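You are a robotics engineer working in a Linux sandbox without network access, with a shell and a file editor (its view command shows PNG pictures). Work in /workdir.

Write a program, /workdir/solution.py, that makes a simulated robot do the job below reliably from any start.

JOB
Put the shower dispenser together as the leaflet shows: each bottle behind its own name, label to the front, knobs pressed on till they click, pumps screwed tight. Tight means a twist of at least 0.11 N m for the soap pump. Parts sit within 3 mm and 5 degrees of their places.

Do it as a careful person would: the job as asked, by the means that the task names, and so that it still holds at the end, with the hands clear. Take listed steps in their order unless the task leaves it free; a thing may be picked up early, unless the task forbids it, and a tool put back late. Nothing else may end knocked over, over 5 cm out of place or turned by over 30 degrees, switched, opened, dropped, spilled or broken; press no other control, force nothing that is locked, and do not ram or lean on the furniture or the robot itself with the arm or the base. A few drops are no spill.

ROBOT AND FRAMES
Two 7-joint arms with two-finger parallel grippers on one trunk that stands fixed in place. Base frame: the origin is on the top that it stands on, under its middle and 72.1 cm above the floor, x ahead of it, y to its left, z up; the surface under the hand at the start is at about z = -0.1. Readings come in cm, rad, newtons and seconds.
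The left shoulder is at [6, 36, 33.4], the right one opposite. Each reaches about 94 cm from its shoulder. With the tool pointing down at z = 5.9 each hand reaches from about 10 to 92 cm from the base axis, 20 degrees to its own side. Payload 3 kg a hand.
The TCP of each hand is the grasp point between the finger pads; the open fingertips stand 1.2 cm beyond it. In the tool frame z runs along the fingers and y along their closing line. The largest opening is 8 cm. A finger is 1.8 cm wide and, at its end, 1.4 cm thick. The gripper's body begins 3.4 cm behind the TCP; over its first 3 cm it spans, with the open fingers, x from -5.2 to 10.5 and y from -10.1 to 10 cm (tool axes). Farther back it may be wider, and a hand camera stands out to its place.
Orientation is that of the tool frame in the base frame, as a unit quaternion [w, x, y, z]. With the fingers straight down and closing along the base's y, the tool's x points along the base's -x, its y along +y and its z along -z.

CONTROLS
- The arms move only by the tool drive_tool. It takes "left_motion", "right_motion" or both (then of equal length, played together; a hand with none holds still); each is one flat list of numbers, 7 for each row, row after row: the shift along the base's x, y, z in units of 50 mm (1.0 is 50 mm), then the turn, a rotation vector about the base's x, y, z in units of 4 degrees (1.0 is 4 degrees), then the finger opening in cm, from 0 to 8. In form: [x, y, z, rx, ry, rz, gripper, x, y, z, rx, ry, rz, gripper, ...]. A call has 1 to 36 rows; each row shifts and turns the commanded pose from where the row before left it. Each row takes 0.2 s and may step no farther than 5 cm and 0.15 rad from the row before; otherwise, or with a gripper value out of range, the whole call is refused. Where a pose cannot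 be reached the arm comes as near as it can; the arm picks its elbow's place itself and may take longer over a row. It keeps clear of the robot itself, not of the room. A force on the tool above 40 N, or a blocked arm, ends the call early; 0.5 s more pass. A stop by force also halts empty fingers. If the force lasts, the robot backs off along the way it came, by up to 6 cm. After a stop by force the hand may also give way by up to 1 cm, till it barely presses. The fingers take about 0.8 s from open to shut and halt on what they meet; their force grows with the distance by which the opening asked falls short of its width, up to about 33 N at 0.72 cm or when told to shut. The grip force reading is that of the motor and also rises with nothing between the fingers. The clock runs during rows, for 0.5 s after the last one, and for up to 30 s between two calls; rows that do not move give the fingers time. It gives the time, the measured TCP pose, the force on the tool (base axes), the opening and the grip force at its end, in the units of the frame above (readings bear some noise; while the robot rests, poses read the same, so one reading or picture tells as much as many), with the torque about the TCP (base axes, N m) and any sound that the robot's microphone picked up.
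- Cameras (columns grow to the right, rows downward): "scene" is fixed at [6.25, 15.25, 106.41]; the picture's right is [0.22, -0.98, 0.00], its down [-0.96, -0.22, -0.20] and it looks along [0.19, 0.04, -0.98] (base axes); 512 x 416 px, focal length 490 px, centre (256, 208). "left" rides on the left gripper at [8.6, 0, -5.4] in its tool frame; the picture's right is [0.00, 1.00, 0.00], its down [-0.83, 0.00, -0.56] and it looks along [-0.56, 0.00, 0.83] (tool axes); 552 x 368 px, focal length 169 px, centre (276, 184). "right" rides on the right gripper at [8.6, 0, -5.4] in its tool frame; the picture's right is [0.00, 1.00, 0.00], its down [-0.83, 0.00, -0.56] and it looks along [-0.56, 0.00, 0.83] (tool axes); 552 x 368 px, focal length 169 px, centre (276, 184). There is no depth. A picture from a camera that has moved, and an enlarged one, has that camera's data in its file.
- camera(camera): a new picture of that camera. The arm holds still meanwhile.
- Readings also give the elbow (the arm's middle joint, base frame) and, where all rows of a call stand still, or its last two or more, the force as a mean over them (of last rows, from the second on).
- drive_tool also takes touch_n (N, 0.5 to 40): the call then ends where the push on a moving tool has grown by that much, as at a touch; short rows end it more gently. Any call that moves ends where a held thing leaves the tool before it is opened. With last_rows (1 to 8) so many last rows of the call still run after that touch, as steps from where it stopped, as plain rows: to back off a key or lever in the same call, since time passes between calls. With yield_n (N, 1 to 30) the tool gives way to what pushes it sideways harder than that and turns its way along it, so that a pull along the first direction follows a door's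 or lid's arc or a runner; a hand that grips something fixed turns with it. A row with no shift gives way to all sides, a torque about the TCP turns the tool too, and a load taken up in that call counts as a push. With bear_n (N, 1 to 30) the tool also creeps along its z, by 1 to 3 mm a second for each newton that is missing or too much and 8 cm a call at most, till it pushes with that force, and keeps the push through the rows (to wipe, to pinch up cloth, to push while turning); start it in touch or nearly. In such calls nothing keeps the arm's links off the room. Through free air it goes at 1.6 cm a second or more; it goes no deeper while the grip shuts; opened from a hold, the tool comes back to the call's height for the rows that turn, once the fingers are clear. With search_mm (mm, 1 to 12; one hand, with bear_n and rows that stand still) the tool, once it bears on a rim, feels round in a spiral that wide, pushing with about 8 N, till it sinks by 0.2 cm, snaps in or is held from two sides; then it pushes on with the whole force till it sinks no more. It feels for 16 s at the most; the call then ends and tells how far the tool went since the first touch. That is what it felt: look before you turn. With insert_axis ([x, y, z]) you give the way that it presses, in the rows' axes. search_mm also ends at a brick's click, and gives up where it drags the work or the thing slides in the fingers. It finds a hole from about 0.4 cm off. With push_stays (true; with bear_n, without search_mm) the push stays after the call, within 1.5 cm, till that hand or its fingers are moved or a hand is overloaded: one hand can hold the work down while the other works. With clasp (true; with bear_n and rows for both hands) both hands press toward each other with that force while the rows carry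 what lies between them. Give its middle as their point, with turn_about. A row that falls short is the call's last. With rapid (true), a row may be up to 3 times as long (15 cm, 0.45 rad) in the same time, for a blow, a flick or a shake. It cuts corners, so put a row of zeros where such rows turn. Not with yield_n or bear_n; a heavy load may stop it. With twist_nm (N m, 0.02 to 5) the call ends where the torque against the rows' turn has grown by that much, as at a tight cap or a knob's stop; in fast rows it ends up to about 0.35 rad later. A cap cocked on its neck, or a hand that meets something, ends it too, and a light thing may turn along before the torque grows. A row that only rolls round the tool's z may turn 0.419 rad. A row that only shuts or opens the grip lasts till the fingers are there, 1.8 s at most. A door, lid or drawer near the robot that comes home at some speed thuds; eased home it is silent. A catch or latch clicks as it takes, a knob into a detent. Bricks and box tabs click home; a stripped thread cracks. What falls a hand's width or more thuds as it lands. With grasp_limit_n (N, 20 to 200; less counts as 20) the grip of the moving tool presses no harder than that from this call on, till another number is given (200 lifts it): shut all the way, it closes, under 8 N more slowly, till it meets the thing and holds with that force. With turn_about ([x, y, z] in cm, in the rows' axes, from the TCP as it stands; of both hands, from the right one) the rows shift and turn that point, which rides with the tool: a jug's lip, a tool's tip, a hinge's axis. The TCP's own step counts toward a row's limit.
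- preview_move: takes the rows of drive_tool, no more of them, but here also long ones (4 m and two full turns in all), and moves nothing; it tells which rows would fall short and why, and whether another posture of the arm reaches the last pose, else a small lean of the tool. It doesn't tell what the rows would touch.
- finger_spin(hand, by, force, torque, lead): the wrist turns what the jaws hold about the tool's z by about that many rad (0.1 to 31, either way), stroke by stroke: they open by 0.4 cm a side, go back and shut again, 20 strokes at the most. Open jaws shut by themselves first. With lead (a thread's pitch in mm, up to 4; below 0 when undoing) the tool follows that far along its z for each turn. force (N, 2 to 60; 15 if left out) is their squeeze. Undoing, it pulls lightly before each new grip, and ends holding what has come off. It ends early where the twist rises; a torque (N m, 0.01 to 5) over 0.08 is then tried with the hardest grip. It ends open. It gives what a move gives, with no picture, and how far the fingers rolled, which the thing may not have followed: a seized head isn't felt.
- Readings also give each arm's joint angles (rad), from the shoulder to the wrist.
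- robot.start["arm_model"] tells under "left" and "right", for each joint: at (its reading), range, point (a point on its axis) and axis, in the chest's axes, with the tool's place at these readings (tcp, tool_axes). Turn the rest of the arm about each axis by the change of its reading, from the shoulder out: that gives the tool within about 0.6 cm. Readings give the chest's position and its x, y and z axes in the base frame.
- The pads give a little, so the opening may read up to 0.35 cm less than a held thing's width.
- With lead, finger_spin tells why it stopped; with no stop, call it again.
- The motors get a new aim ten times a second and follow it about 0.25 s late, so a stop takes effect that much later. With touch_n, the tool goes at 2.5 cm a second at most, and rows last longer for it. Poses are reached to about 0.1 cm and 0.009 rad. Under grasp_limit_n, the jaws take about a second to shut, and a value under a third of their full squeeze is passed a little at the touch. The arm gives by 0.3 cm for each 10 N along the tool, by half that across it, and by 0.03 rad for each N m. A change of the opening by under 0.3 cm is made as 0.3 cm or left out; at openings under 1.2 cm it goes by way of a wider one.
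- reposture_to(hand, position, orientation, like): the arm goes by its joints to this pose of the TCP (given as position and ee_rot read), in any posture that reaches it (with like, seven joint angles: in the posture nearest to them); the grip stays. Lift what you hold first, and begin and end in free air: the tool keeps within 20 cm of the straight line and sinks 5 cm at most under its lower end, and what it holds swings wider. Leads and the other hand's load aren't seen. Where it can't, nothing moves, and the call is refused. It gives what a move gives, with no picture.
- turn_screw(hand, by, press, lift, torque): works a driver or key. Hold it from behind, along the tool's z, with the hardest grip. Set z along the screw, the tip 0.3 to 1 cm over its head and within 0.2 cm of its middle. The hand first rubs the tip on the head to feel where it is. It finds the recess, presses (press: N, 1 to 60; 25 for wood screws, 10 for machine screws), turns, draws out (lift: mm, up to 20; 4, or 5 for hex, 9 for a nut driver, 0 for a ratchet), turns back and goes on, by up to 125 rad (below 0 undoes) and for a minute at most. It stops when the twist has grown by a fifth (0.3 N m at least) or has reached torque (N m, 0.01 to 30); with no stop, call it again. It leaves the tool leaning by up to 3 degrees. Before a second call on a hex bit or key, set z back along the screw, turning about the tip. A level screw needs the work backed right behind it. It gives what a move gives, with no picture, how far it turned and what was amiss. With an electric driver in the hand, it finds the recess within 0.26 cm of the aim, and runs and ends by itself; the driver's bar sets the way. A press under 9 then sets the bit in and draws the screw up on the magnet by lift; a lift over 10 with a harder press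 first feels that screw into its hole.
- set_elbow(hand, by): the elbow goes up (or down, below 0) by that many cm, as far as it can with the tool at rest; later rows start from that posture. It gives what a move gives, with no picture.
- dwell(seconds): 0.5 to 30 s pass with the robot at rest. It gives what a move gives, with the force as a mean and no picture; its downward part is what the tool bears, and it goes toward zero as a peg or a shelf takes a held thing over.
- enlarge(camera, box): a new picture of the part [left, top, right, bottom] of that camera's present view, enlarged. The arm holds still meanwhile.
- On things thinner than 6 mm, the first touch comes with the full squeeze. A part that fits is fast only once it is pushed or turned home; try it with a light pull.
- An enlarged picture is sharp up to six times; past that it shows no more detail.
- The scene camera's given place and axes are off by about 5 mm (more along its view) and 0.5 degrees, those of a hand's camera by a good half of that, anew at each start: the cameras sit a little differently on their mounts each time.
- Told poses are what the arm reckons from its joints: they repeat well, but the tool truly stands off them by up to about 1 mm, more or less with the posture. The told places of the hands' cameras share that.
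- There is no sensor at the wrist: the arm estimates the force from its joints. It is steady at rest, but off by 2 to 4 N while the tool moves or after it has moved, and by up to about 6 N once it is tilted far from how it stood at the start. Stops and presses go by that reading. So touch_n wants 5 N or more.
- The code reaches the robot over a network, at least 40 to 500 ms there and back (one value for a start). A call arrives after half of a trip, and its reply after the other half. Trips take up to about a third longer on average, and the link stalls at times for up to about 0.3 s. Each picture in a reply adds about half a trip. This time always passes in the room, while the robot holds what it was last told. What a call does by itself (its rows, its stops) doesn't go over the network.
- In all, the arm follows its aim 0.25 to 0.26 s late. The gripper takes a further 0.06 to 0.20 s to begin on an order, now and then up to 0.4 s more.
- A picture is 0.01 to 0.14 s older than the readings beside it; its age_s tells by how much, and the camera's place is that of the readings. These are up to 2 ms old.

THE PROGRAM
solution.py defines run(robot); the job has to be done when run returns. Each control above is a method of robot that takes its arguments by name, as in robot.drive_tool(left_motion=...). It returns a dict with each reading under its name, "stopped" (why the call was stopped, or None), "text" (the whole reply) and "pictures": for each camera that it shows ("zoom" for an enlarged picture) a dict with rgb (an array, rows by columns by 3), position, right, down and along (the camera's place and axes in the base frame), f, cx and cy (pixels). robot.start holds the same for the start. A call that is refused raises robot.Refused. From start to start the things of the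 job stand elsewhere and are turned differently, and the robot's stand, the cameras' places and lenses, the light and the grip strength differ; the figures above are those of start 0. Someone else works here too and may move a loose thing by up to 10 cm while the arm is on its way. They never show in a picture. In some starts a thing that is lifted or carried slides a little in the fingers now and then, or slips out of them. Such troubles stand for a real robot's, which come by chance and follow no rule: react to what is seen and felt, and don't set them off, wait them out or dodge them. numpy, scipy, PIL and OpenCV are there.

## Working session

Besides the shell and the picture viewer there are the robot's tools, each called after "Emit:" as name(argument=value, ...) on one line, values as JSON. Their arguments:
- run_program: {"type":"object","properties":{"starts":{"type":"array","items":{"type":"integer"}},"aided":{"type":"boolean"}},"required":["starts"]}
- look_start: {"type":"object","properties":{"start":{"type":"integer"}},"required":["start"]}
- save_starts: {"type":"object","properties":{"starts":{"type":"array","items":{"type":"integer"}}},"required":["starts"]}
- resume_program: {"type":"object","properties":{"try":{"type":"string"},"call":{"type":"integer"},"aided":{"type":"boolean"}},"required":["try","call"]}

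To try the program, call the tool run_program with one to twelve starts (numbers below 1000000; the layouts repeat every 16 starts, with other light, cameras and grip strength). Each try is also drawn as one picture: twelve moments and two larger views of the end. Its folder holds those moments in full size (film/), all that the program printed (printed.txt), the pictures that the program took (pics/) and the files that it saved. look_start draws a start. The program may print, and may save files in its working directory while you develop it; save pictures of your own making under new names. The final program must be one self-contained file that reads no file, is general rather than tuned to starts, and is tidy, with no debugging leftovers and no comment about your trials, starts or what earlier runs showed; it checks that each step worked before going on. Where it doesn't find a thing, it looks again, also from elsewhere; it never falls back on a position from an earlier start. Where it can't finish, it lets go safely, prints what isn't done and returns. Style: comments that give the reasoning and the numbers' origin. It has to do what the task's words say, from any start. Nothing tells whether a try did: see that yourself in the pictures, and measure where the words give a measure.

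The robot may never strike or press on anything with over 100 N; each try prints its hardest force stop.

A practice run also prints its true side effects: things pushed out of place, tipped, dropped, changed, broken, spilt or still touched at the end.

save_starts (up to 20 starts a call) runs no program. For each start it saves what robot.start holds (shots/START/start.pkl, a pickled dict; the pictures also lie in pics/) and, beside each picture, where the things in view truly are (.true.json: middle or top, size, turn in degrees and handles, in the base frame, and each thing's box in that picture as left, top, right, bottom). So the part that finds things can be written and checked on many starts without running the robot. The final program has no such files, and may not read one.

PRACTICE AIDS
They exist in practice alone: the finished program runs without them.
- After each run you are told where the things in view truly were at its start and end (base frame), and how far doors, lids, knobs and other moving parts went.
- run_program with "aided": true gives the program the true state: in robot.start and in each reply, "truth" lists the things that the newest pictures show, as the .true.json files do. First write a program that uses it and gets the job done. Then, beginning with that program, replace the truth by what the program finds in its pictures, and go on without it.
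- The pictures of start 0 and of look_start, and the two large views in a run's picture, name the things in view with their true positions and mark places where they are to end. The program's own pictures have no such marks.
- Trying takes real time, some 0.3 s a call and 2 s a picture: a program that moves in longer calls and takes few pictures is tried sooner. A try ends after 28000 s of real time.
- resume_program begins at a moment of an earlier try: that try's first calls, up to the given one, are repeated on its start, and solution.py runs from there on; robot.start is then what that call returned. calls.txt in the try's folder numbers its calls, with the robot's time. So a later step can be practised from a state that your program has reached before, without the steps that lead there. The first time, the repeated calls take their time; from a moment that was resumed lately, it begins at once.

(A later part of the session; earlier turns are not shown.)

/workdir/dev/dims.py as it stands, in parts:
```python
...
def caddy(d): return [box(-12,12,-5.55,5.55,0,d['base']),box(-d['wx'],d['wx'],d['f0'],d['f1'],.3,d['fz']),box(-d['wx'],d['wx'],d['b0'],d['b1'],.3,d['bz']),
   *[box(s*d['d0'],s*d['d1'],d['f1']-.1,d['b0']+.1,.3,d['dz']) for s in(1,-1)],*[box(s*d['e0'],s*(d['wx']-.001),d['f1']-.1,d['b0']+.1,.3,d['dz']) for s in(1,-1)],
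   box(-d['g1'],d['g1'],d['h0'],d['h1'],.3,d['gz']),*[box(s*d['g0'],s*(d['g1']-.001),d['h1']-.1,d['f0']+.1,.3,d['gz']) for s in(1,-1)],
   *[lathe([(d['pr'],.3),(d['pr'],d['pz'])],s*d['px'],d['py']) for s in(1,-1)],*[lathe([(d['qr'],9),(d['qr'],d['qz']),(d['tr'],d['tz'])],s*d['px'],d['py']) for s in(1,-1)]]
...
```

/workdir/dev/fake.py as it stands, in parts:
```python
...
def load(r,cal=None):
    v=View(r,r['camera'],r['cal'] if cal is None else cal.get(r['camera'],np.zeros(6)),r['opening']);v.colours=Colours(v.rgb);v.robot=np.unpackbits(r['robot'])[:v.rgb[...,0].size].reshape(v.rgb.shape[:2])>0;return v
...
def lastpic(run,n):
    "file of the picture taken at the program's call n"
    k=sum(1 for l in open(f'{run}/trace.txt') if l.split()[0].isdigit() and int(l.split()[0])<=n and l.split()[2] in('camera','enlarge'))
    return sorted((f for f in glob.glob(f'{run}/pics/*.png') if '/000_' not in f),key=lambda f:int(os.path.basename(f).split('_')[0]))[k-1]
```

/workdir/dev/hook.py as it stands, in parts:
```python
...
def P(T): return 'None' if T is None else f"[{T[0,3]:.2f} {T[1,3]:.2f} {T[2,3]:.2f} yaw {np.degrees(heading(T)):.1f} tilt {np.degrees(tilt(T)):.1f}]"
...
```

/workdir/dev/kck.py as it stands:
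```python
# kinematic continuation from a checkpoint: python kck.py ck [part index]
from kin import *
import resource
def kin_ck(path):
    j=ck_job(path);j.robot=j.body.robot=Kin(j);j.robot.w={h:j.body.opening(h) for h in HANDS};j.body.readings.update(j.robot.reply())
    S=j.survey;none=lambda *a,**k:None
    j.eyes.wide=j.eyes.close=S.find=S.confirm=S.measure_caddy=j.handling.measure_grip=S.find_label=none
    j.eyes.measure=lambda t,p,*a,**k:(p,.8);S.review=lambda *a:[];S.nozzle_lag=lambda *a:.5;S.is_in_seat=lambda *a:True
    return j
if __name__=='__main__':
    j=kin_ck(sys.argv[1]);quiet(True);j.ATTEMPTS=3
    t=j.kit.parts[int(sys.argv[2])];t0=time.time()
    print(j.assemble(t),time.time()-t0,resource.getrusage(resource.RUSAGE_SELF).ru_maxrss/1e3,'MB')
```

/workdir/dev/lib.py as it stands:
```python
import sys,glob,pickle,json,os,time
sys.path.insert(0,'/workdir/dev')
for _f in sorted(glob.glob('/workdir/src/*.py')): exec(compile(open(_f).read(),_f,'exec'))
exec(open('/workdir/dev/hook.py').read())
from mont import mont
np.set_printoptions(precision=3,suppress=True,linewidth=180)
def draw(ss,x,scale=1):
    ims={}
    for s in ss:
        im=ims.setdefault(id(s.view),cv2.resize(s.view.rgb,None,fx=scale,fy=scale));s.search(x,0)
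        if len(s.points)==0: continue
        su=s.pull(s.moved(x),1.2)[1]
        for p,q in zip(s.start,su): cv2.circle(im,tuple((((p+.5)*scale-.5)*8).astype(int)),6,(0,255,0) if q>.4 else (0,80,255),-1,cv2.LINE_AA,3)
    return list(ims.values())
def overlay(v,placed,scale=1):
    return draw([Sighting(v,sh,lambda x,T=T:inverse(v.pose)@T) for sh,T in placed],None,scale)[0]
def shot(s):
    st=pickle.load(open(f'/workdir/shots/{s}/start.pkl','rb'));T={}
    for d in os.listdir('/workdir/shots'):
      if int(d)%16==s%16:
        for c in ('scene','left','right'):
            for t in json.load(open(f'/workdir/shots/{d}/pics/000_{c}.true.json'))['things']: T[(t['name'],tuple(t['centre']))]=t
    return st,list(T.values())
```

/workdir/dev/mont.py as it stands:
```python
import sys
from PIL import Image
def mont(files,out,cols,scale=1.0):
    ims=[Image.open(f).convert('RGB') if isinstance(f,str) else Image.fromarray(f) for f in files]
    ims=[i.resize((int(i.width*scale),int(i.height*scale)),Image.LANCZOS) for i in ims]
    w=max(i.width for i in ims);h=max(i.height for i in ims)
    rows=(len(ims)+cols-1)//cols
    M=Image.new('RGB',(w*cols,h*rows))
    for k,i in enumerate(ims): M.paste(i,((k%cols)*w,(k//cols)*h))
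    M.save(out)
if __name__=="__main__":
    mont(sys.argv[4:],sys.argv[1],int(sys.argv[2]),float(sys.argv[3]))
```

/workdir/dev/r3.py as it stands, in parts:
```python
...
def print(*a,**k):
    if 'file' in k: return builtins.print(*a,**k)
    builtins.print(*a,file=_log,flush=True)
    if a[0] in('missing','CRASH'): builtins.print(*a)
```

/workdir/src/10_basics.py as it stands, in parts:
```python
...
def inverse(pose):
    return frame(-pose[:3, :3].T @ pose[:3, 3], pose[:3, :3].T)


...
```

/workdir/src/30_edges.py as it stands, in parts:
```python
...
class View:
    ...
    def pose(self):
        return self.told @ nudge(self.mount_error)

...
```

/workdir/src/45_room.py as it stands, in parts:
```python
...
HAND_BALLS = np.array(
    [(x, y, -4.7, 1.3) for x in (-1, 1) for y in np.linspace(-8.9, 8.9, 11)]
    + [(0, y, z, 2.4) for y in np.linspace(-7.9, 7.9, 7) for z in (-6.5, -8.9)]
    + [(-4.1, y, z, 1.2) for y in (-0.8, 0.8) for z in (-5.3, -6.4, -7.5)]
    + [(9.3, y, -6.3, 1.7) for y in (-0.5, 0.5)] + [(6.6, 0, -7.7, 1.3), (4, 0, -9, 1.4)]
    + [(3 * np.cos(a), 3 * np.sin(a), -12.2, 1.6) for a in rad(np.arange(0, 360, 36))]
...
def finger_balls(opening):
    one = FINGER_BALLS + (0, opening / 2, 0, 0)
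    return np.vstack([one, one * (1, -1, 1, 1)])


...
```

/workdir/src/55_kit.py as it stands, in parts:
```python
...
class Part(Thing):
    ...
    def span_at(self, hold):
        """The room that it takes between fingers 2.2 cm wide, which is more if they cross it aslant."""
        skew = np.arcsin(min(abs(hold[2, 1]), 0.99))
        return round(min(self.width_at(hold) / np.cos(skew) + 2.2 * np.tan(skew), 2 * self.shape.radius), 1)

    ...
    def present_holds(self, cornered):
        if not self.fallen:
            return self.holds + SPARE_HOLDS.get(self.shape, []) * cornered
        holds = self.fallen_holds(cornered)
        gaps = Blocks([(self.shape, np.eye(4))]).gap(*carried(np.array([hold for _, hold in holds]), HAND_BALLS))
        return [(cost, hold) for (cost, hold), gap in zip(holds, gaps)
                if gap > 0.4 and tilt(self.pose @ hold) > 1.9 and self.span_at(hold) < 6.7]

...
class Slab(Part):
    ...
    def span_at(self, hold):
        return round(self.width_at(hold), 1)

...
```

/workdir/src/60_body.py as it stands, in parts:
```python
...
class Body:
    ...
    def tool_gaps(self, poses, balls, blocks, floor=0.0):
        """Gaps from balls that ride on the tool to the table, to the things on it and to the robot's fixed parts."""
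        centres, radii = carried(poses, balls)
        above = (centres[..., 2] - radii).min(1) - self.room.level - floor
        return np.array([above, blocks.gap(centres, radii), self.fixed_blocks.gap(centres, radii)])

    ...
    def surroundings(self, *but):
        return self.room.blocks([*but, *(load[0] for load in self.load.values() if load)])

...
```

```bash
cd /workdir && for s in 0 8; do echo == $s; grep -v "trial\|^checkpoint\|legs" runs/032_start$s/log.txt | grep -A400 "take first pump" | grep "INDUCED\|pump:\|examined\|take\|RELAY\|station\|seek" | cut -c1-150 | uniq -c | head -48; done
```

```text
== 0
      1 take first pump right 0.08 [0.00 0.00 4.00 yaw -90.0 tilt 180.0] [0.86 0.34 0.   2.18 0.   0.62 0.79]
      1 take second pump right 0.15 [0.00 0.00 4.00 yaw -90.0 tilt 180.0] [ 0.76  0.24 -0.    2.34  0.    0.56  0.66]
      1 INDUCED second pump carry call 457
      1 second pump: the second pump slipped out of the fingers
      1 seek second pump 0.34 [6.37 -1.86 9.38 yaw 153.5 tilt 0.0]
      1 examined second pump 0.21 [5.28 1.68 9.21 yaw 18.5 tilt 40.1]
      1 examined second pump 0.24 [42.61 25.14 11.63 yaw 82.5 tilt 89.2]
      1 seek second pump 0.19 [7.07 0.92 9.38 yaw 0.8 tilt 0.0]
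      1 seek second pump 0.26 [5.88 -1.33 9.38 yaw 148.3 tilt 0.0]
      1 seek second pump 0.31 [6.36 -1.82 9.38 yaw 154.5 tilt 0.0]
      1 seek second pump 0.34 [6.35 -1.84 9.38 yaw 153.5 tilt 0.0]
      1 seek second pump 0.32 [6.39 -1.83 9.38 yaw 153.6 tilt 0.0]
      1 seek second pump 0.34 [6.36 -1.90 9.38 yaw 155.0 tilt 0.0]
      1 seek second pump 0.34 [6.33 -1.86 9.38 yaw 152.6 tilt 0.0]
      1 seek second pump 0.34 [6.34 -1.89 9.38 yaw 154.1 tilt 0.0]
      1 seek second pump 0.32 [6.32 -1.95 9.38 yaw 151.7 tilt 0.0]
      1 seek second pump 0.26 [64.65 19.26 1.58 yaw 35.0 tilt 90.0]
      1 examined second pump 0.14 [59.40 18.48 1.21 yaw -96.7 tilt 31.5]
      1 second pump: the second pump is nowhere to be seen
      1 seek second pump 0.34 [6.35 -1.87 9.38 yaw 154.2 tilt 0.0]
      1 examined second pump 0.2 [5.46 -1.43 8.81 yaw 149.9 tilt 32.4]
      1 examined second pump 0.22 [38.19 25.46 12.07 yaw 98.9 tilt 90.8]
      1 seek second pump 0.2 [7.12 0.95 9.38 yaw -1.3 tilt 0.0]
      1 seek second pump 0.29 [5.80 -1.60 9.38 yaw 146.8 tilt 0.0]
      1 seek second pump 0.34 [6.35 -1.84 9.38 yaw 153.8 tilt 0.0]
      1 seek second pump 0.34 [6.34 -1.84 9.38 yaw 153.1 tilt 0.0]
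      1 seek second pump 0.33 [6.37 -1.88 9.38 yaw 153.7 tilt 0.0]
      1 seek second pump 0.34 [6.38 -1.82 9.38 yaw 154.2 tilt 0.0]
      1 seek second pump 0.35 [6.35 -1.81 9.38 yaw 153.4 tilt 0.0]
      1 seek second pump 0.33 [6.38 -1.87 9.38 yaw 153.7 tilt 0.0]
      1 seek second pump 0.34 [6.39 -1.80 9.38 yaw 153.7 tilt 0.0]
      1 seek second pump 0.3 [5.80 -1.97 9.38 yaw 149.9 tilt 0.0]
      1 second pump: the second pump is nowhere to be seen
      1 seek second pump 0.35 [6.34 -1.83 9.38 yaw 154.8 tilt 0.0]
      1 examined second pump 0.23 [5.51 -1.49 8.90 yaw 160.0 tilt 33.9]
      1 examined second pump 0.23 [42.47 24.20 10.99 yaw 120.3 tilt 83.0]
      1 seek second pump 0.25 [5.81 -1.71 9.38 yaw 126.3 tilt 0.0]
      1 seek second pump 0.27 [6.12 -0.96 9.38 yaw 29.8 tilt 0.0]
      1 seek second pump 0.3 [6.38 -1.85 9.38 yaw 154.3 tilt 0.0]
      1 seek second pump 0.34 [6.35 -1.86 9.38 yaw 153.0 tilt 0.0]
      1 seek second pump 0.33 [6.35 -1.87 9.38 yaw 154.0 tilt 0.0]
      1 seek second pump 0.34 [6.37 -1.83 9.38 yaw 153.8 tilt 0.0]
      1 seek second pump 0.33 [6.36 -1.89 9.38 yaw 153.2 tilt 0.0]
      1 seek second pump 0.32 [6.27 -2.03 9.38 yaw 153.5 tilt 0.0]
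      1 seek second pump 0.34 [6.37 -1.79 9.38 yaw 152.7 tilt 0.0]
      1 seek second pump 0.31 [5.83 -1.86 9.38 yaw 155.6 tilt 0.0]
      1 second pump: the second pump is nowhere to be seen
      1 seek second pump 0.35 [6.40 -1.79 9.38 yaw 154.0 tilt 0.0]
== 8
      1 take first pump right 0.59 [0.00 0.00 4.00 yaw -90.0 tilt 180.0] [-0.05 -0.14  0.    2.86 -0.    0.42 -0.11]
      1 INDUCED first pump lift call 544
      1 first pump: the first pump slipped out of the fingers
      1 seek first pump 0.46 [20.80 -36.53 1.70 yaw 133.1 tilt 90.0]
      1 examined first pump 0.59 [20.80 -36.54 1.59 yaw 108.8 tilt 90.1]
      1 RELAY
      1 take first pump left 9.61 [0.18 0.08 1.20 yaw 22.6 tilt 125.6] [1.01 1.11 0.33 1.26 0.43 0.89 1.21]
      1 first pump: the first pump has slid in the fingers, so its way is planned anew
      1    station [41.78 -37.83 9.50 yaw 118.0 tilt 0.0]
      1 first pump: something is under the first pump
      1    station [41.70 -37.79 9.50 yaw 88.0 tilt 0.0]
      1 first pump: something is under the first pump
      1    station [41.80 -37.74 9.50 yaw 88.0 tilt 0.0]
      1 first pump: something is under the first pump
      1    station [41.81 -37.72 9.50 yaw 118.0 tilt 0.0]
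      1 first pump: something is under the first pump
      1    station [41.71 -37.77 9.50 yaw 58.0 tilt 0.0]
      1    station [41.98 -37.71 9.50 yaw 88.0 tilt 0.0]
      1 take second pump right 6.09 [0.00 0.00 4.00 yaw 115.0 tilt 145.6] [-0.31 -0.1   0.09  2.82  1.74  0.38  0.8 ]
      1 second pump: the first pump is not where it was
      1 seek first pump 0.51 [69.79 -46.81 1.70 yaw 142.9 tilt 90.0]
      1 examined first pump 0.64 [69.87 -46.85 1.66 yaw -129.1 tilt 89.5]
      1 take second pump right 0.23 [0.00 0.00 4.00 yaw -90.0 tilt 180.0] [-0.24 -0.1   0.    2.81  0.    0.43 -0.26]
      1 INDUCED second pump lift call 695
      1 second pump: the second pump slipped out of the fingers
      1 seek second pump 0.34 [6.09 1.54 9.50 yaw 15.7 tilt 0.0]
      1 examined second pump 0.22 [5.59 -1.96 9.35 yaw 3.4 tilt 63.2]
      1 examined second pump 0.1 [46.91 -36.57 0.83 yaw -6.9 tilt 61.9]
      1 seek second pump 0.55 [13.66 -63.55 1.70 yaw 32.6 tilt 90.0]
      1 examined second pump 0.58 [13.42 -63.74 1.66 yaw 121.1 tilt 90.0]
      1 RELAY
      1 take second pump right 10.86 [-0.18 0.08 1.20 yaw 157.6 tilt 134.2] [-0.76  0.32 -0.2   2.8  -1.45  0.71 -0.06]
      1    station [41.81 -37.71 9.50 yaw -122.0 tilt 0.0]
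      1 take second pump right 0.49 [0.00 0.00 4.00 yaw 90.0 tilt 180.0] [-0.05 -0.13 -0.    2.85 -0.    0.42 -2.63]
      1 take third pump right 0.22 [0.00 0.00 4.00 yaw -90.0 tilt 180.0] [-0.4  -0.03  0.    2.73 -0.    0.45 -0.48]
```

```bash
cd /workdir && for s in 2 3 13; do echo == $s; grep -v "trial\|^checkpoint\|legs" runs/032_start$s/log.txt | sed -n '/take first knob/,/take first pump/p' | grep "INDUCED\|knob:\|examined\|take\|RELAY\|station" | cut -c1-110 | uniq -c | head -24; grep "TRUTH knob\|TRUTH.*knob" runs/032_start$s/trace.txt | tail -8 | tr '\n' ' '; echo; done
```

```text
== 2
      1 take first knob right 1.86 [0.00 0.00 1.50 yaw -170.0 tilt 171.4] [-0.71  0.4   0.14  2.81 -0.26 -0.18 -0.47]
      1 INDUCED first knob carry call 285
      1 first knob: the first knob slipped out of the fingers
      1 examined first knob 0.2 [13.81 -44.11 -0.10 yaw -1.6 tilt 81.2]
      1 examined first knob 0.23 [41.15 -29.19 1.66 yaw 100.8 tilt 83.9]
      2 examined first knob 0.0 None
      1 examined first knob 0.2 [64.66 -4.29 -0.52 yaw -10.7 tilt 54.9]
      1 examined first knob 0.21 [70.69 -43.68 -0.09 yaw 8.4 tilt 97.0]
      1 examined first knob 0.11 [54.66 -4.94 0.81 yaw 4.8 tilt 95.7]
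      1 examined first knob 0.33 [67.47 35.57 7.88 yaw -60.9 tilt 57.4]
      1 first knob: the first knob is nowhere to be seen
      1 examined first knob 0.24 [18.48 -32.10 8.59 yaw 67.7 tilt 110.3]
      1 examined first knob 0.26 [41.19 -29.11 1.77 yaw -75.4 tilt 89.1]
      1 examined first knob 0.0 None
      1 examined first knob 0.0 [26.02 27.60 0.81 yaw -92.9 tilt 85.2]
      1 examined first knob 0.31 [65.68 -3.47 -0.74 yaw -85.5 tilt 59.8]
      1 examined first knob 0.21 [70.68 -43.67 -0.11 yaw 9.5 tilt 97.9]
      1 first knob: the first knob is nowhere to be seen
      1 examined first knob 0.18 [69.26 35.09 9.16 yaw 74.9 tilt 124.0]
      1 examined first knob 0.25 [39.95 -28.59 4.00 yaw -2.5 tilt 124.9]
      1 examined first knob 0.0 None
      1 examined first knob 0.0 [2.21 14.11 -0.49 yaw -89.0 tilt 74.1]
      1 examined first knob 0.3 [19.12 -32.23 7.51 yaw -115.0 tilt 33.5]
      1 examined first knob 0.17 [65.82 -3.94 0.31 yaw 3.3 tilt 95.2]
   TRUTH lock knob [38.3, -38.4, 0.7] -95.0 0    TRUTH lock knob [39.3, -51.8, 0.7] -117.0 0    TRUTH lock knob [34.2, -53.5, 21.2] -128.0 29    TRUTH lock knob [44.5, -30.1, 17.8] 13.0 1    TRUTH lock knob [48.9, -28.4, 0.6] -1.0 90 
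== 3
      1 take first knob right 0.53 [0.00 0.00 1.50 yaw 180.0 tilt 180.0] [-0.66  0.34 -0.01  2.82 -0.23 -0.02 -0.53]
      1 INDUCED first knob lift call 299
      1 first knob: the first knob slipped out of the fingers
      1 examined first knob 0.73 [34.10 -55.93 -0.26 yaw 33.2 tilt 1.1]
      1 take first knob right 0.64 [0.00 0.00 1.50 yaw 130.0 tilt 180.0] [-0.73  0.34 -0.01  2.8  -0.48 -0.01  0.04]
      1 take second knob right 2.05 [0.00 0.00 1.50 yaw 180.0 tilt 180.0] [-0.19  0.34  0.11  2.81  1.35 -0.04 -1.4 ]
      1 INDUCED second knob lift call 372
      1 second knob: the second knob slipped out of the fingers
      1 examined second knob 0.73 [37.75 -43.27 0.43 yaw 91.7 tilt 80.3]
      5 second knob: the second knob is out of reach
      1 take first pump right 0.36 [0.00 0.00 4.00 yaw -90.0 tilt 180.0] [-0.14 -0.06 -0.08  2.77 -0.01  0.43 -0.23]
   TRUTH lock knob [33.4, -46.6, 0.6] -102.0 0    TRUTH lock knob [34.2, -55.7, 0.6] -62.0 0    TRUTH lock knob [34.0, -55.8, 17.8] -61.0 0    TRUTH lock knob [42.1, -14.5, 17.8] 22.0 2    TRUTH lock knob [38.1, -40.8, 0.8] -91.0 127    TRUTH lock knob [37.9, -42.3, 0.6] 88.0 87 
== 13
      1 take first knob left 1.08 [0.00 0.00 1.50 yaw -160.0 tilt 171.4] [ 1.37  1.14 -0.2   1.13  0.04  0.88  1.57]
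      1 INDUCED first knob carry call 508
      1 first knob: the first knob slipped out of the fingers
      1 examined first knob 0.71 [41.35 2.76 0.10 yaw -133.9 tilt 84.2]
      1 take first knob left 2.13 [-0.55 -0.00 1.70 yaw -179.7 tilt 108.4] [ 0.96  0.52 -0.15  2.35 -0.45  0.33 -1.03]
      1 take second knob left 1.19 [0.00 0.00 1.50 yaw 160.0 tilt 171.4] [ 1.2   1.21  0.17  1.02 -0.37  0.87  1.15]
      1 take second knob left 1.29 [0.00 0.00 1.50 yaw -160.0 tilt 180.0] [ 1.28  1.28  0.    0.84 -0.    1.02  1.64]
      1 INDUCED second knob lift call 587
      1 second knob: the second knob slipped out of the fingers
      1 examined second knob 0.0 None
      1 examined second knob 0.0 [6.32 -1.87 1.19 yaw 1.2 tilt 159.5]
      1 examined second knob 0.23 [9.52 -26.04 0.31 yaw -167.9 tilt 58.2]
      1 examined second knob 0.43 [43.58 -41.89 -0.49 yaw 1.1 tilt 27.6]
      2 examined second knob 0.0 None
      1 examined second knob 0.32 [67.61 -8.28 -1.15 yaw -85.1 tilt 58.5]
      1 second knob: the second knob is nowhere to be seen
      1 examined second knob 0.0 [19.85 44.11 0.11 yaw 145.3 tilt 104.0]
      1 examined second knob 0.02 [36.76 -30.78 22.06 yaw -10.1 tilt 156.3]
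      1 examined second knob 0.0 None
      1 examined second knob 0.4 [43.40 -40.91 1.63 yaw 0.5 tilt 155.2]
      1 examined second knob 0.14 [66.74 -8.98 -0.41 yaw 2.5 tilt 18.8]
      1 second knob: the second knob is nowhere to be seen
      1 examined second knob 0.0 None
      1 examined second knob 0.01 [32.26 -30.28 -0.07 yaw -124.5 tilt 66.7]
   TRUTH lock knob [40.7, 2.1, 0.1] -38.0 88    TRUTH lock knob [40.7, 2.2, 17.4] -35.0 85    TRUTH lock knob [33.5, -9.9, 25.3] -8.0 13    TRUTH lock knob [32.3, -8.2, 13.2] -5.0 1    TRUTH lock knob [49.1, -38.1, 0.5] -27.0 100    TRUTH lock knob [43.3, -41.5, 0.3] 40.0 134    TRUTH lock knob [42.8, -41.6, 0.4] -10.0 148    TRUTH lock knob [42.4, -41.4, 0.2] 19.0 180 
```

```bash
cd /workdir && sed -n '/^def likeness/,$p' src/50_find.py
```

```text
def likeness(view, thing, pose, hidden):
    """The thing's colour inside its outline less that around it, and the share of it that is in sight."""
    middle = apply(inverse(view.pose) @ pose, thing.shape.middle)
    corners = view.project(apply(pose, thing.shape.corners))
    if middle[2] < 2:
        return 0.0, 0.0
    width = 0.5 * view.f / middle[2]
    low = np.maximum(corners.min(0) - width - 3, -view.size)
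    high = np.minimum(corners.max(0) + width + 3, 2 * view.size)
    if np.any(high - low < 3):
        return 0.0, 0.0
    step = max(1.0, width / 4)
    grid = np.dstack(np.meshgrid(np.arange(low[0], high[0], step), np.arange(low[1], high[1], step)))
    inside = outline(thing.shape, lambda solid: (view.project(apply(pose, solid)) - low) / step, grid.shape[:2])
    seen = view.contains(grid, 0) & (sample(hidden.astype(np.uint8), grid) == 0)
    colour = sample(view.colours[thing.colour], grid)
    within, around = colour[(inside > 0) & seen], colour[(rim_around(inside, width / step) > 0) & seen]
    if len(within) < 6:
        return 0.0, 0.0
    return float(within.mean() - around.sum() / (len(around) + 1)), len(within) / inside.sum()


def search_view(view, thing, rest, level, hidden, headings=None):
    """(score, pose) wherever the thing's outline, lying this way on the table, matches its colour."""
    shape = thing.shape
    body = apply(rest, np.vstack(shape.solids[:4]) if shape is PUMP else shape.corners)
    z = level + (0 if shape in (CADDY, LEAFLET) else (body[:, 2].min() + body[:, 2].max()) / 2)
    size = np.linalg.norm(body[:, :2], axis=1).max()
    cell = float(np.clip(size / 22, 0.2, 1.0))
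    if headings is None:
        period = thing.period if tilt(rest) < 0.1 else 2 * np.pi
        headings = np.linspace(0, period, int(np.ceil(period * (4 + size / 3))) or 1, endpoint=False)
    colour = np.where(hidden, np.float32(0.4), view.colours[thing.colour])
    marked = cv2.morphologyEx((colour > 0.6).astype(np.uint8), cv2.MORPH_OPEN, np.ones((3, 3), np.uint8))
    spots = view.on_level(np.argwhere(marked)[::2, ::-1], z)
    eye = view.pose[:3, 3]
    spots = spots[np.linalg.norm(spots - eye, axis=1) < 2.6 * (eye[2] - z)]
    # The outline changes with the direction of sight, so it is drawn anew for each tile of the table.
    tile = max(8, size)
    tiles, counts = np.unique(np.round(spots[:, :2] / tile), axis=0, return_counts=True)
    found = []
    for x, y in tiles[counts >= 3] * tile:
        def flatten(points):
            return ((eye + (points - eye) * (z - eye[2]) / np.minimum(points[:, 2:] - eye[2], -3))[:, :2]
                    - (x, y)) / cell

        poses = [shift(x, y, level) @ spin(z=angle) @ rest for angle in headings]
        half = int(min(max(np.abs(flatten(apply(pose @ inverse(rest), body))).max() for pose in poses) + 5, 70))
        reach = int((tile / 2 + 2) / cell) + 2      # the tiles overlap, lest a match fall between them
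        steps = np.arange(-half - reach, half + reach + 1) * cell
        pixels = view.project(np.stack(np.broadcast_arrays(x + steps, y + steps[:, None], z), 2))
        patch = np.where(view.contains(pixels, 0), sample(colour, pixels), np.float32(0.4))
        scores = []
        for pose in poses:
            inside = outline(shape, lambda solid: flatten(apply(pose, solid)) + half, (2 * half + 1,) * 2)
            around = rim_around(inside, 0.7 / cell)
            pattern = np.float32(inside / max(inside.sum(), 1) - around / max(around.sum(), 1))
            scores.append(cv2.matchTemplate(patch, pattern, cv2.TM_CCORR))
        best, which = np.max(scores, 0), np.argmax(scores, 0)
        for row, column in np.argwhere((best == ndimage.maximum_filter(best, 11)) & (best > 0.3)):
            if 0 < row < 2 * reach and 0 < column < 2 * reach:
                found.append((best[row, column],
                              shift((column - reach) * cell, (row - reach) * cell) @ poses[which[row, column]]))
    return found


def search_space(views, hidden, thing, spot, level, blocks):
    """(score, pose) of poses near a spot, at any height and lean, in which all views show the thing's colour."""
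    random, cell, shape = np.random.default_rng(0), 0.3, thing.shape
    side = np.arange(-shape.radius - 7, shape.radius + 7, cell)
    grid = np.stack(np.meshgrid(spot[0] + side, spot[1] + side, level + np.arange(0, 17, cell), indexing="ij"), -1)
    field = np.ones(grid.shape[:3], np.float32)
    for view, mask in zip(views, hidden):
        pixels = view.project(grid)
        colour = sample(np.where(mask, np.float32(0.4), view.colours[thing.colour]), pixels)
        field *= np.where(view.contains(pixels, 0), np.maximum(colour, 0.01), 0.4) ** (1 / len(views))
    likely = field > 0.2
    field[likely] *= blocks.gap(grid[likely][:, None], 0.0, 1.0) > -0.2
    solids = [solid for solid in shape.solids[:4] if np.ptp(solid[:, 2]) > 0.1]
    inner = np.vstack([random.dirichlet(np.full(len(solid), 1 / len(solid)), 64 // len(solids)) @ solid for solid in solids])
    centre = inner.mean(0)
    inner -= centre
    # Random poses that each cover a likely cell climb the field, the poorer ones dropping out as it sharpens.
    odds = field.ravel().astype(float) ** 10 + 1e-30
    turns = Rotation.random(20000, random_state=random).as_matrix()
    places = grid.reshape(-1, 3)[random.choice(len(odds), len(turns), p=odds / odds.sum())]
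    places -= np.einsum("nij,nj->ni", turns, inner[random.integers(len(inner), size=len(turns))])
    for tries, step, keep in ((1, 1, 400), (30, 0.8, 250), (30, 0.6, 150), (40, 0.4, 100), (60, 0.3, 80), (60, 0.15, 80)):
        wild = random.normal(0, step, (len(places), tries, 6)) * np.linspace(0, 1, tries)[:, None]
        twists = Rotation.from_rotvec(wild[..., 3:].reshape(-1, 3) / inner.std() / 2).as_matrix()
        places, turns = places[:, None] + wild[..., :3], twists.reshape(-1, tries, 3, 3) @ turns[:, None]
        cells = (inner @ turns.swapaxes(2, 3) + places[:, :, None] - grid[0, 0, 0]) / cell
        scores = ndimage.map_coordinates(ndimage.gaussian_filter(field, 0.5 * step / cell), cells.T, order=1).mean(0).T
        kept = np.argsort(-scores.max(1))[:keep]
        places, turns, scores = (table[kept, scores[kept].argmax(1)] for table in (places, turns, scores))
    return [(score, frame(place - axes @ centre, axes)) for score, place, axes in zip(scores, places, turns)]


def distinct(thing, found, count):
    """The best few of these (score, pose) pairs, without near repeats."""
    kept = []
    for score, pose in sorted(found, key=lambda entry: -entry[0]):
        if len(kept) < count and all(apart(pose, other) > 0.8 or angle_between(thing.aligned(pose, other), other) > 0.3
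                                     for _, other in kept):
            kept.append((score, pose))
    return kept


def find_table(views):
    """The table's pose (origin in the middle of its far edge, x into the wall there) and its width."""
    span = np.arange(-150, 150.0)
    evidence = np.zeros((2, len(span), len(span)), np.float32)
    for view in views:
        pixels = view.project(np.stack(np.broadcast_arrays(span[:, None], span, 0), 2))
        seen = view.contains(pixels) & (sample(view.robot.astype(np.uint8), pixels) == 0)
        evidence = np.maximum(evidence, [seen * sample(view.colours["wood"], pixels), seen])
    wood = ndimage.binary_opening(evidence[0] > 0.6, iterations=2).astype(np.float32)
    vote = np.float32(wood - 0.7 * evidence[1] * (1 - wood))
    trials = []
    for degrees in np.arange(-80, 80.1, 0.5):
        matrix = cv2.getRotationMatrix2D((150, 150), -degrees, 1)
        totals = [cv2.integral(cv2.warpAffine(layer, matrix, wood.shape)) for layer in (wood, vote)]
        # Sums over everything short of a far edge (rows) and between two side edges (columns).
        woods, votes = (total[:, TABLE_WIDE:] - total[:, :-TABLE_WIDE] for total in totals)
        # The floor is wooden too, so wood may go on at the near edge, but not into the walls.
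        score = votes[TABLE_DEEP:] - votes[:-TABLE_DEEP] + 1.5 * (woods[TABLE_DEEP:] - wood.sum())
        trials.append((score.max(), degrees, *np.unravel_index(score.argmax(), score.shape)))
    _, degrees, near, right = max(trials)
    turned = cv2.warpAffine(vote, cv2.getRotationMatrix2D((150, 150), -degrees, 1), wood.shape)
    strips = turned[near:near + TABLE_DEEP, right:right + TABLE_WIDE].sum(0)
    # Each side edge is drawn in over the last strips that aren't clearly wood.
    right, left = right + np.sum(strips[:4] <= 0), right + TABLE_WIDE - np.sum(strips[-4:] <= 0)
    middle = np.array([near + TABLE_DEEP, (left + right) / 2]) + span[0] - 0.5
    return spin(z=rad(degrees)) @ shift(*middle), left - right
```

```bash
cd /workdir && grep "seek first knob" runs/032_start2/log.txt | head -12 | cut -c1-80; sed -n '/^28[3-9] \|^29[0-2] /p' runs/032_start2/trace.txt | cut -c1-140; ls runs/032_start13/ex_*; cd dev; python - <<'EOF'
from fake import *
a=[l.split()[0] for l in open('../runs/032_start2/trace.txt') if l.split()[0].isdigit() and l.split()[2]=='camera' and int(l.split()[0])>285 and 'scene' not in l][:3]
fs=[lastpic('../runs/032_start2',int(n)) for n in a]
for f in sorted(glob.glob('../runs/032_start13/ex_*.pkl')):
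    i,guess,rs=pickle.load(open(f,'rb'))
    if np.linalg.norm(guess[:2,3]-(42.4,-41.4))<3:
        print(f,P(guess))
        for k,r in enumerate(rs): cv2.imwrite(f'/tmp/e{k}.png',r['rgb'][...,::-1]);fs.append(f'/tmp/e{k}.png')
        break
os.system('python mont.py /tmp/m.png 3 0.9 '+' '.join(fs))
EOF
```

```text
seek first knob 0.29 [13.69 -44.25 0.75 yaw 1.8 tilt 90.0]
seek first knob 0.25 [8.13 -1.52 0.75 yaw 112.1 tilt 90.0]
seek first knob 0.34 [8.03 0.38 0.75 yaw -110.8 tilt 90.0]
seek first knob 0.22 [15.01 -27.17 -0.20 yaw -0.0 tilt 0.0]
seek first knob 0.31 [26.08 28.05 0.75 yaw 76.2 tilt 90.0]
seek first knob 0.31 [64.96 -3.83 -0.20 yaw 0.0 tilt 0.0]
seek first knob 0.31 [64.11 -3.87 -0.20 yaw 0.3 tilt 0.0]
seek first knob 0.33 [70.14 -44.03 0.75 yaw -169.7 tilt 90.0]
seek first knob 0.34 [69.53 -45.07 0.75 yaw 111.2 tilt 90.0]
seek first knob 0.29 [52.65 -5.17 0.75 yaw 1.9 tilt 90.0]
seek first knob 0.26 [62.69 40.74 0.75 yaw -148.2 tilt 90.0]
seek first knob 0.3 [14.85 -25.51 0.75 yaw -87.3 tilt 90.0]
283 477.0 reposture_to {'hand': 'left', 'position': [54.86, 18.23, 34.0], 'like': [0.35, -0.09, -0.0, 2.15, -0.0, 1.08, -0.0]} -> [54.8, 18.
284 480.7 reposture_to {'hand': 'right', 'position': [44.59, -30.15, 18.46], 'like': [0.14, -0.17, -0.02, 2.67, 0.14, 0.74, -2.41]} -> [44.6
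285 482.1 drive_tool {'right_motion': ([0.0, 0.0, 0.0, 0.0, 0.0, 0.0], 2, 2.98)} -> [44.59, -30.15, 18.44] F [1.6, 0.3, -0.4] M [0.03, 0.09,
286 483.8 dwell {'seconds': 1} -> [44.6, -30.15, 18.44] F [1.6, 0.4, -0.3] M [0.02, 0.08, -0.04] w 2.98 0.0 
287 485.5 drive_tool {'right_motion': ([0.0, 0.0, 0.0, 0.0, 0.0, 0.0], 3, 0.0)} -> [44.6, -30.15, 18.44] F [1.7, 0.2, -0.4] M [0.03, 0.09, -
288 487.3 drive_tool {'right_motion': ([0.0, 0.0, 0.0, 0.0, 0.0, 0.0], 4, 1.0)} -> [44.6, -30.15, 18.44] F [1.5, 0.4, -0.4] M [0.01, 0.08, -
289 489.5 reposture_to {'hand': 'right', 'position': [44.8, -31.57, 36.84], 'like': [-0.04, -0.52, 0.21, 2.48, -0.1, 1.17, -1.49]} -> [44.8,
290 490.7 dwell {'seconds': 0.5} -> [44.81, -31.52, 36.82] F [-0.4, 0.7, -0.4] M [-0.24, 0.05, 0.01] w 1.0 0.2 
291 None camera {'camera': 'right'} -> None F None M None w None None 
292 None camera {'camera': 'scene'} -> None F None M None w None None 
runs/032_start13/ex_1014.pkl
runs/032_start13/ex_1036.pkl
runs/032_start13/ex_1055.pkl
runs/032_start13/ex_1078.pkl
runs/032_start13/ex_1111.pkl
runs/032_start13/ex_1123.pkl
runs/032_start13/ex_1141.pkl
runs/032_start13/ex_1165.pkl
runs/032_start13/ex_1191.pkl
runs/032_start13/ex_1216.pkl
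runs/032_start13/ex_1254.pkl
runs/032_start13/ex_213.pkl
runs/032_start13/ex_257.pkl
runs/032_start13/ex_416.pkl
runs/032_start13/ex_447.pkl
runs/032_start13/ex_528.pkl
runs/032_start13/ex_607.pkl
runs/032_start13/ex_625.pkl
runs/032_start13/ex_644.pkl
runs/032_start13/ex_660.pkl
runs/032_start13/ex_678.pkl
runs/032_start13/ex_696.pkl
runs/032_start13/ex_714.pkl
runs/032_start13/ex_747.pkl
runs/032_start13/ex_759.pkl
runs/032_start13/ex_777.pkl
runs/032_start13/ex_801.pkl
runs/032_start13/ex_827.pkl
runs/032_start13/ex_860.pkl
runs/032_start13/ex_872.pkl
runs/032_start13/ex_889.pkl
runs/032_start13/ex_911.pkl
runs/032_start13/ex_937.pkl
runs/032_start13/ex_960.pkl
runs/032_start13/ex_985.pkl
runs/032_start13/ex_997.pkl
../runs/032_start13/ex_1036.pkl [43.50 -41.55 -0.61 yaw -0.6 tilt 0.0]
```

View /tmp/m.png

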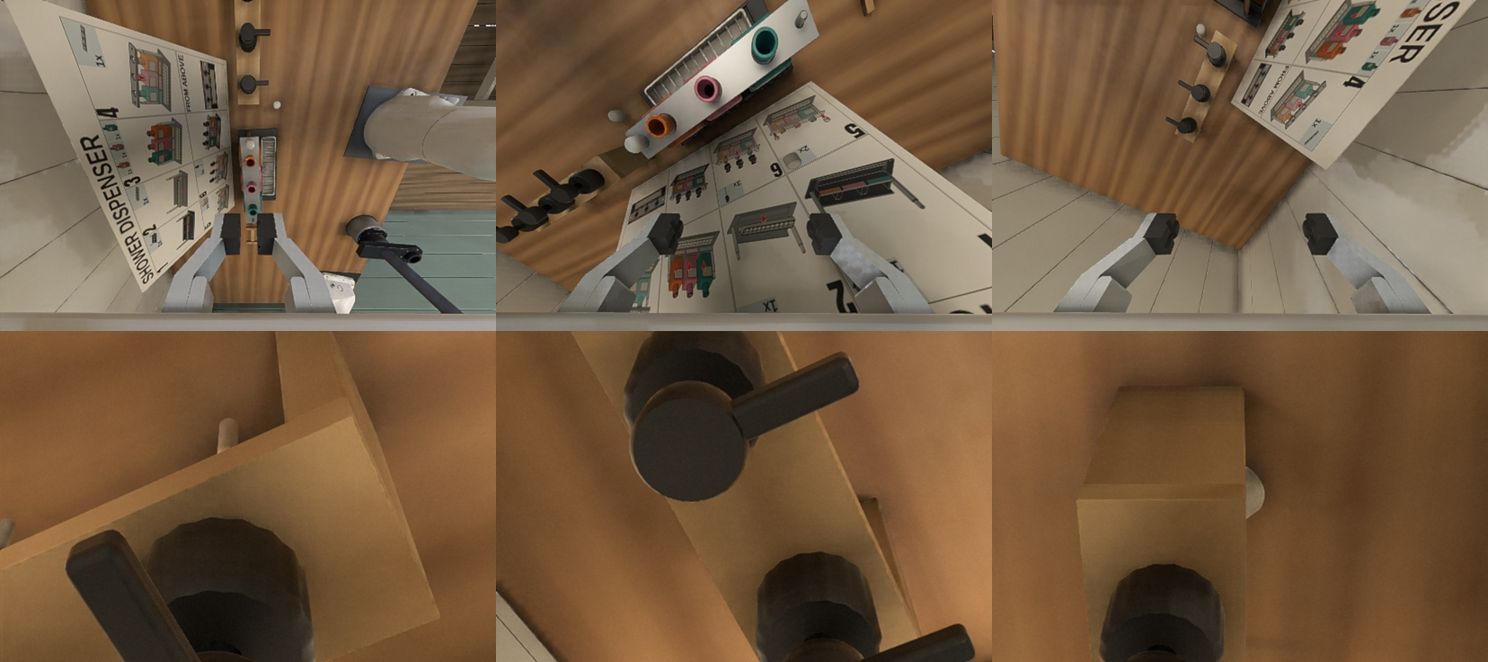

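```bash
cd /workdir/dev && ls ../runs/032_start3/ck_t*; cat maps.py; cat > t.py <<'EOF'
from kck import *
f=sorted(glob.glob('../runs/032_start3/ck_t3*'))[-1];j=kin_ck(f);k=j.kit;t=k.knobs[1];b=j.body
print(f,P(t.pose),'in rack',P(inverse(k.rack.pose)@t.pose),P(k.rack.pose),P(k.caddy.pose),(inverse(k.rack.pose)@t.pose)[:3,2])
hs=t.present_holds(True);G=np.array([t.pose@h for _,h in hs]);bl=b.surroundings(t)
body=b.tool_gaps(G,HAND_BALLS,bl);fi=np.array([b.tool_gaps(g[None],finger_balls(t.span_at(h)+1.4),bl)[:,0] for g,(_,h) in zip(G,hs)]).T
print(len(hs),(body>.5).sum(1),(fi>0).sum(1),((body>.5).all(0)&(fi>0).all(0)).sum(),np.sort(fi[0])[::-1][:300:20])
EOF
python t.py
```

```text
../runs/032_start3/ck_t230.pkl
../runs/032_start3/ck_t301.pkl
../runs/032_start3/ck_t374.pkl
../runs/032_start3/ck_t391.pkl
../runs/032_start3/ck_t406.pkl
from fake import *
def topmap(j,extra=(),S=4):
    im=np.full((100*S,150*S,3),235,np.uint8)
    px=lambda p:np.c_[(75-p[:,1])*S,(85-p[:,0])*S].astype(np.int32)
    def poly(pts,c,fill=True):
        h=cv2.convexHull(px(pts)); cv2.fillConvexPoly(im,h,c) if fill else cv2.polylines(im,[h],True,c)
    poly(apply(j.room.table,box(-TABLE_DEEP,0,-j.room.width/2,j.room.width/2,0,1)),(190,215,230))
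    for sh,T in j.body.fixed:
        if sh is not BOOM:
            for s in sh.solids: poly(apply(T,s),(150,150,150))
    for t in j.kit.things:
        if t.pose is not None:
            c={'teal':(150,150,0),'pink':(180,100,220),'orange':(0,120,240),'dark':(40,40,40),'pale':(255,255,255),'wood':(60,110,150),'print':(200,200,200)}[t.colour]
            for s in t.shape.solids: poly(apply(t.pose,s),c);poly(apply(t.pose,s),(90,90,90),False)
    for sh,T in extra:
        for s in sh.solids: poly(apply(T,s),(0,0,255),False)
    return im
if __name__=='__main__':
    ims=[]
    for s in range(16):
        j=fake_job(s);im=topmap(j,S=3);cv2.putText(im,str(s),(5,20),0,.7,(0,0,0),2);ims.append(im);print(s,P(j.kit.caddy.pose),P(j.kit.dish.pose),[a.shoulder for a in j.body.arms.values()])
    cv2.imwrite('/tmp/maps.png',np.vstack([np.hstack(ims[i:i+4]) for i in range(0,16,4)]))
../runs/032_start3/ck_t391.pkl [37.75 -43.27 0.43 yaw 91.7 tilt 80.3] in rack [-8.28 -5.81 0.69 yaw -180.0 tilt 80.3] [43.80 -51.38 -0.25 yaw -88.3 tilt 0.0] [39.19 -25.43 -0.24 yaw -93.5 tilt 0.0] [-0.986  0.005  0.169]
758 [360  29 758] [ 60 504 758] 0 [ 0.315  0.12   0.094 -0.005 -0.041 -0.117 -0.149 -0.17  -0.203 -0.259 -0.304 -0.33  -0.367 -0.397 -0.427]
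```

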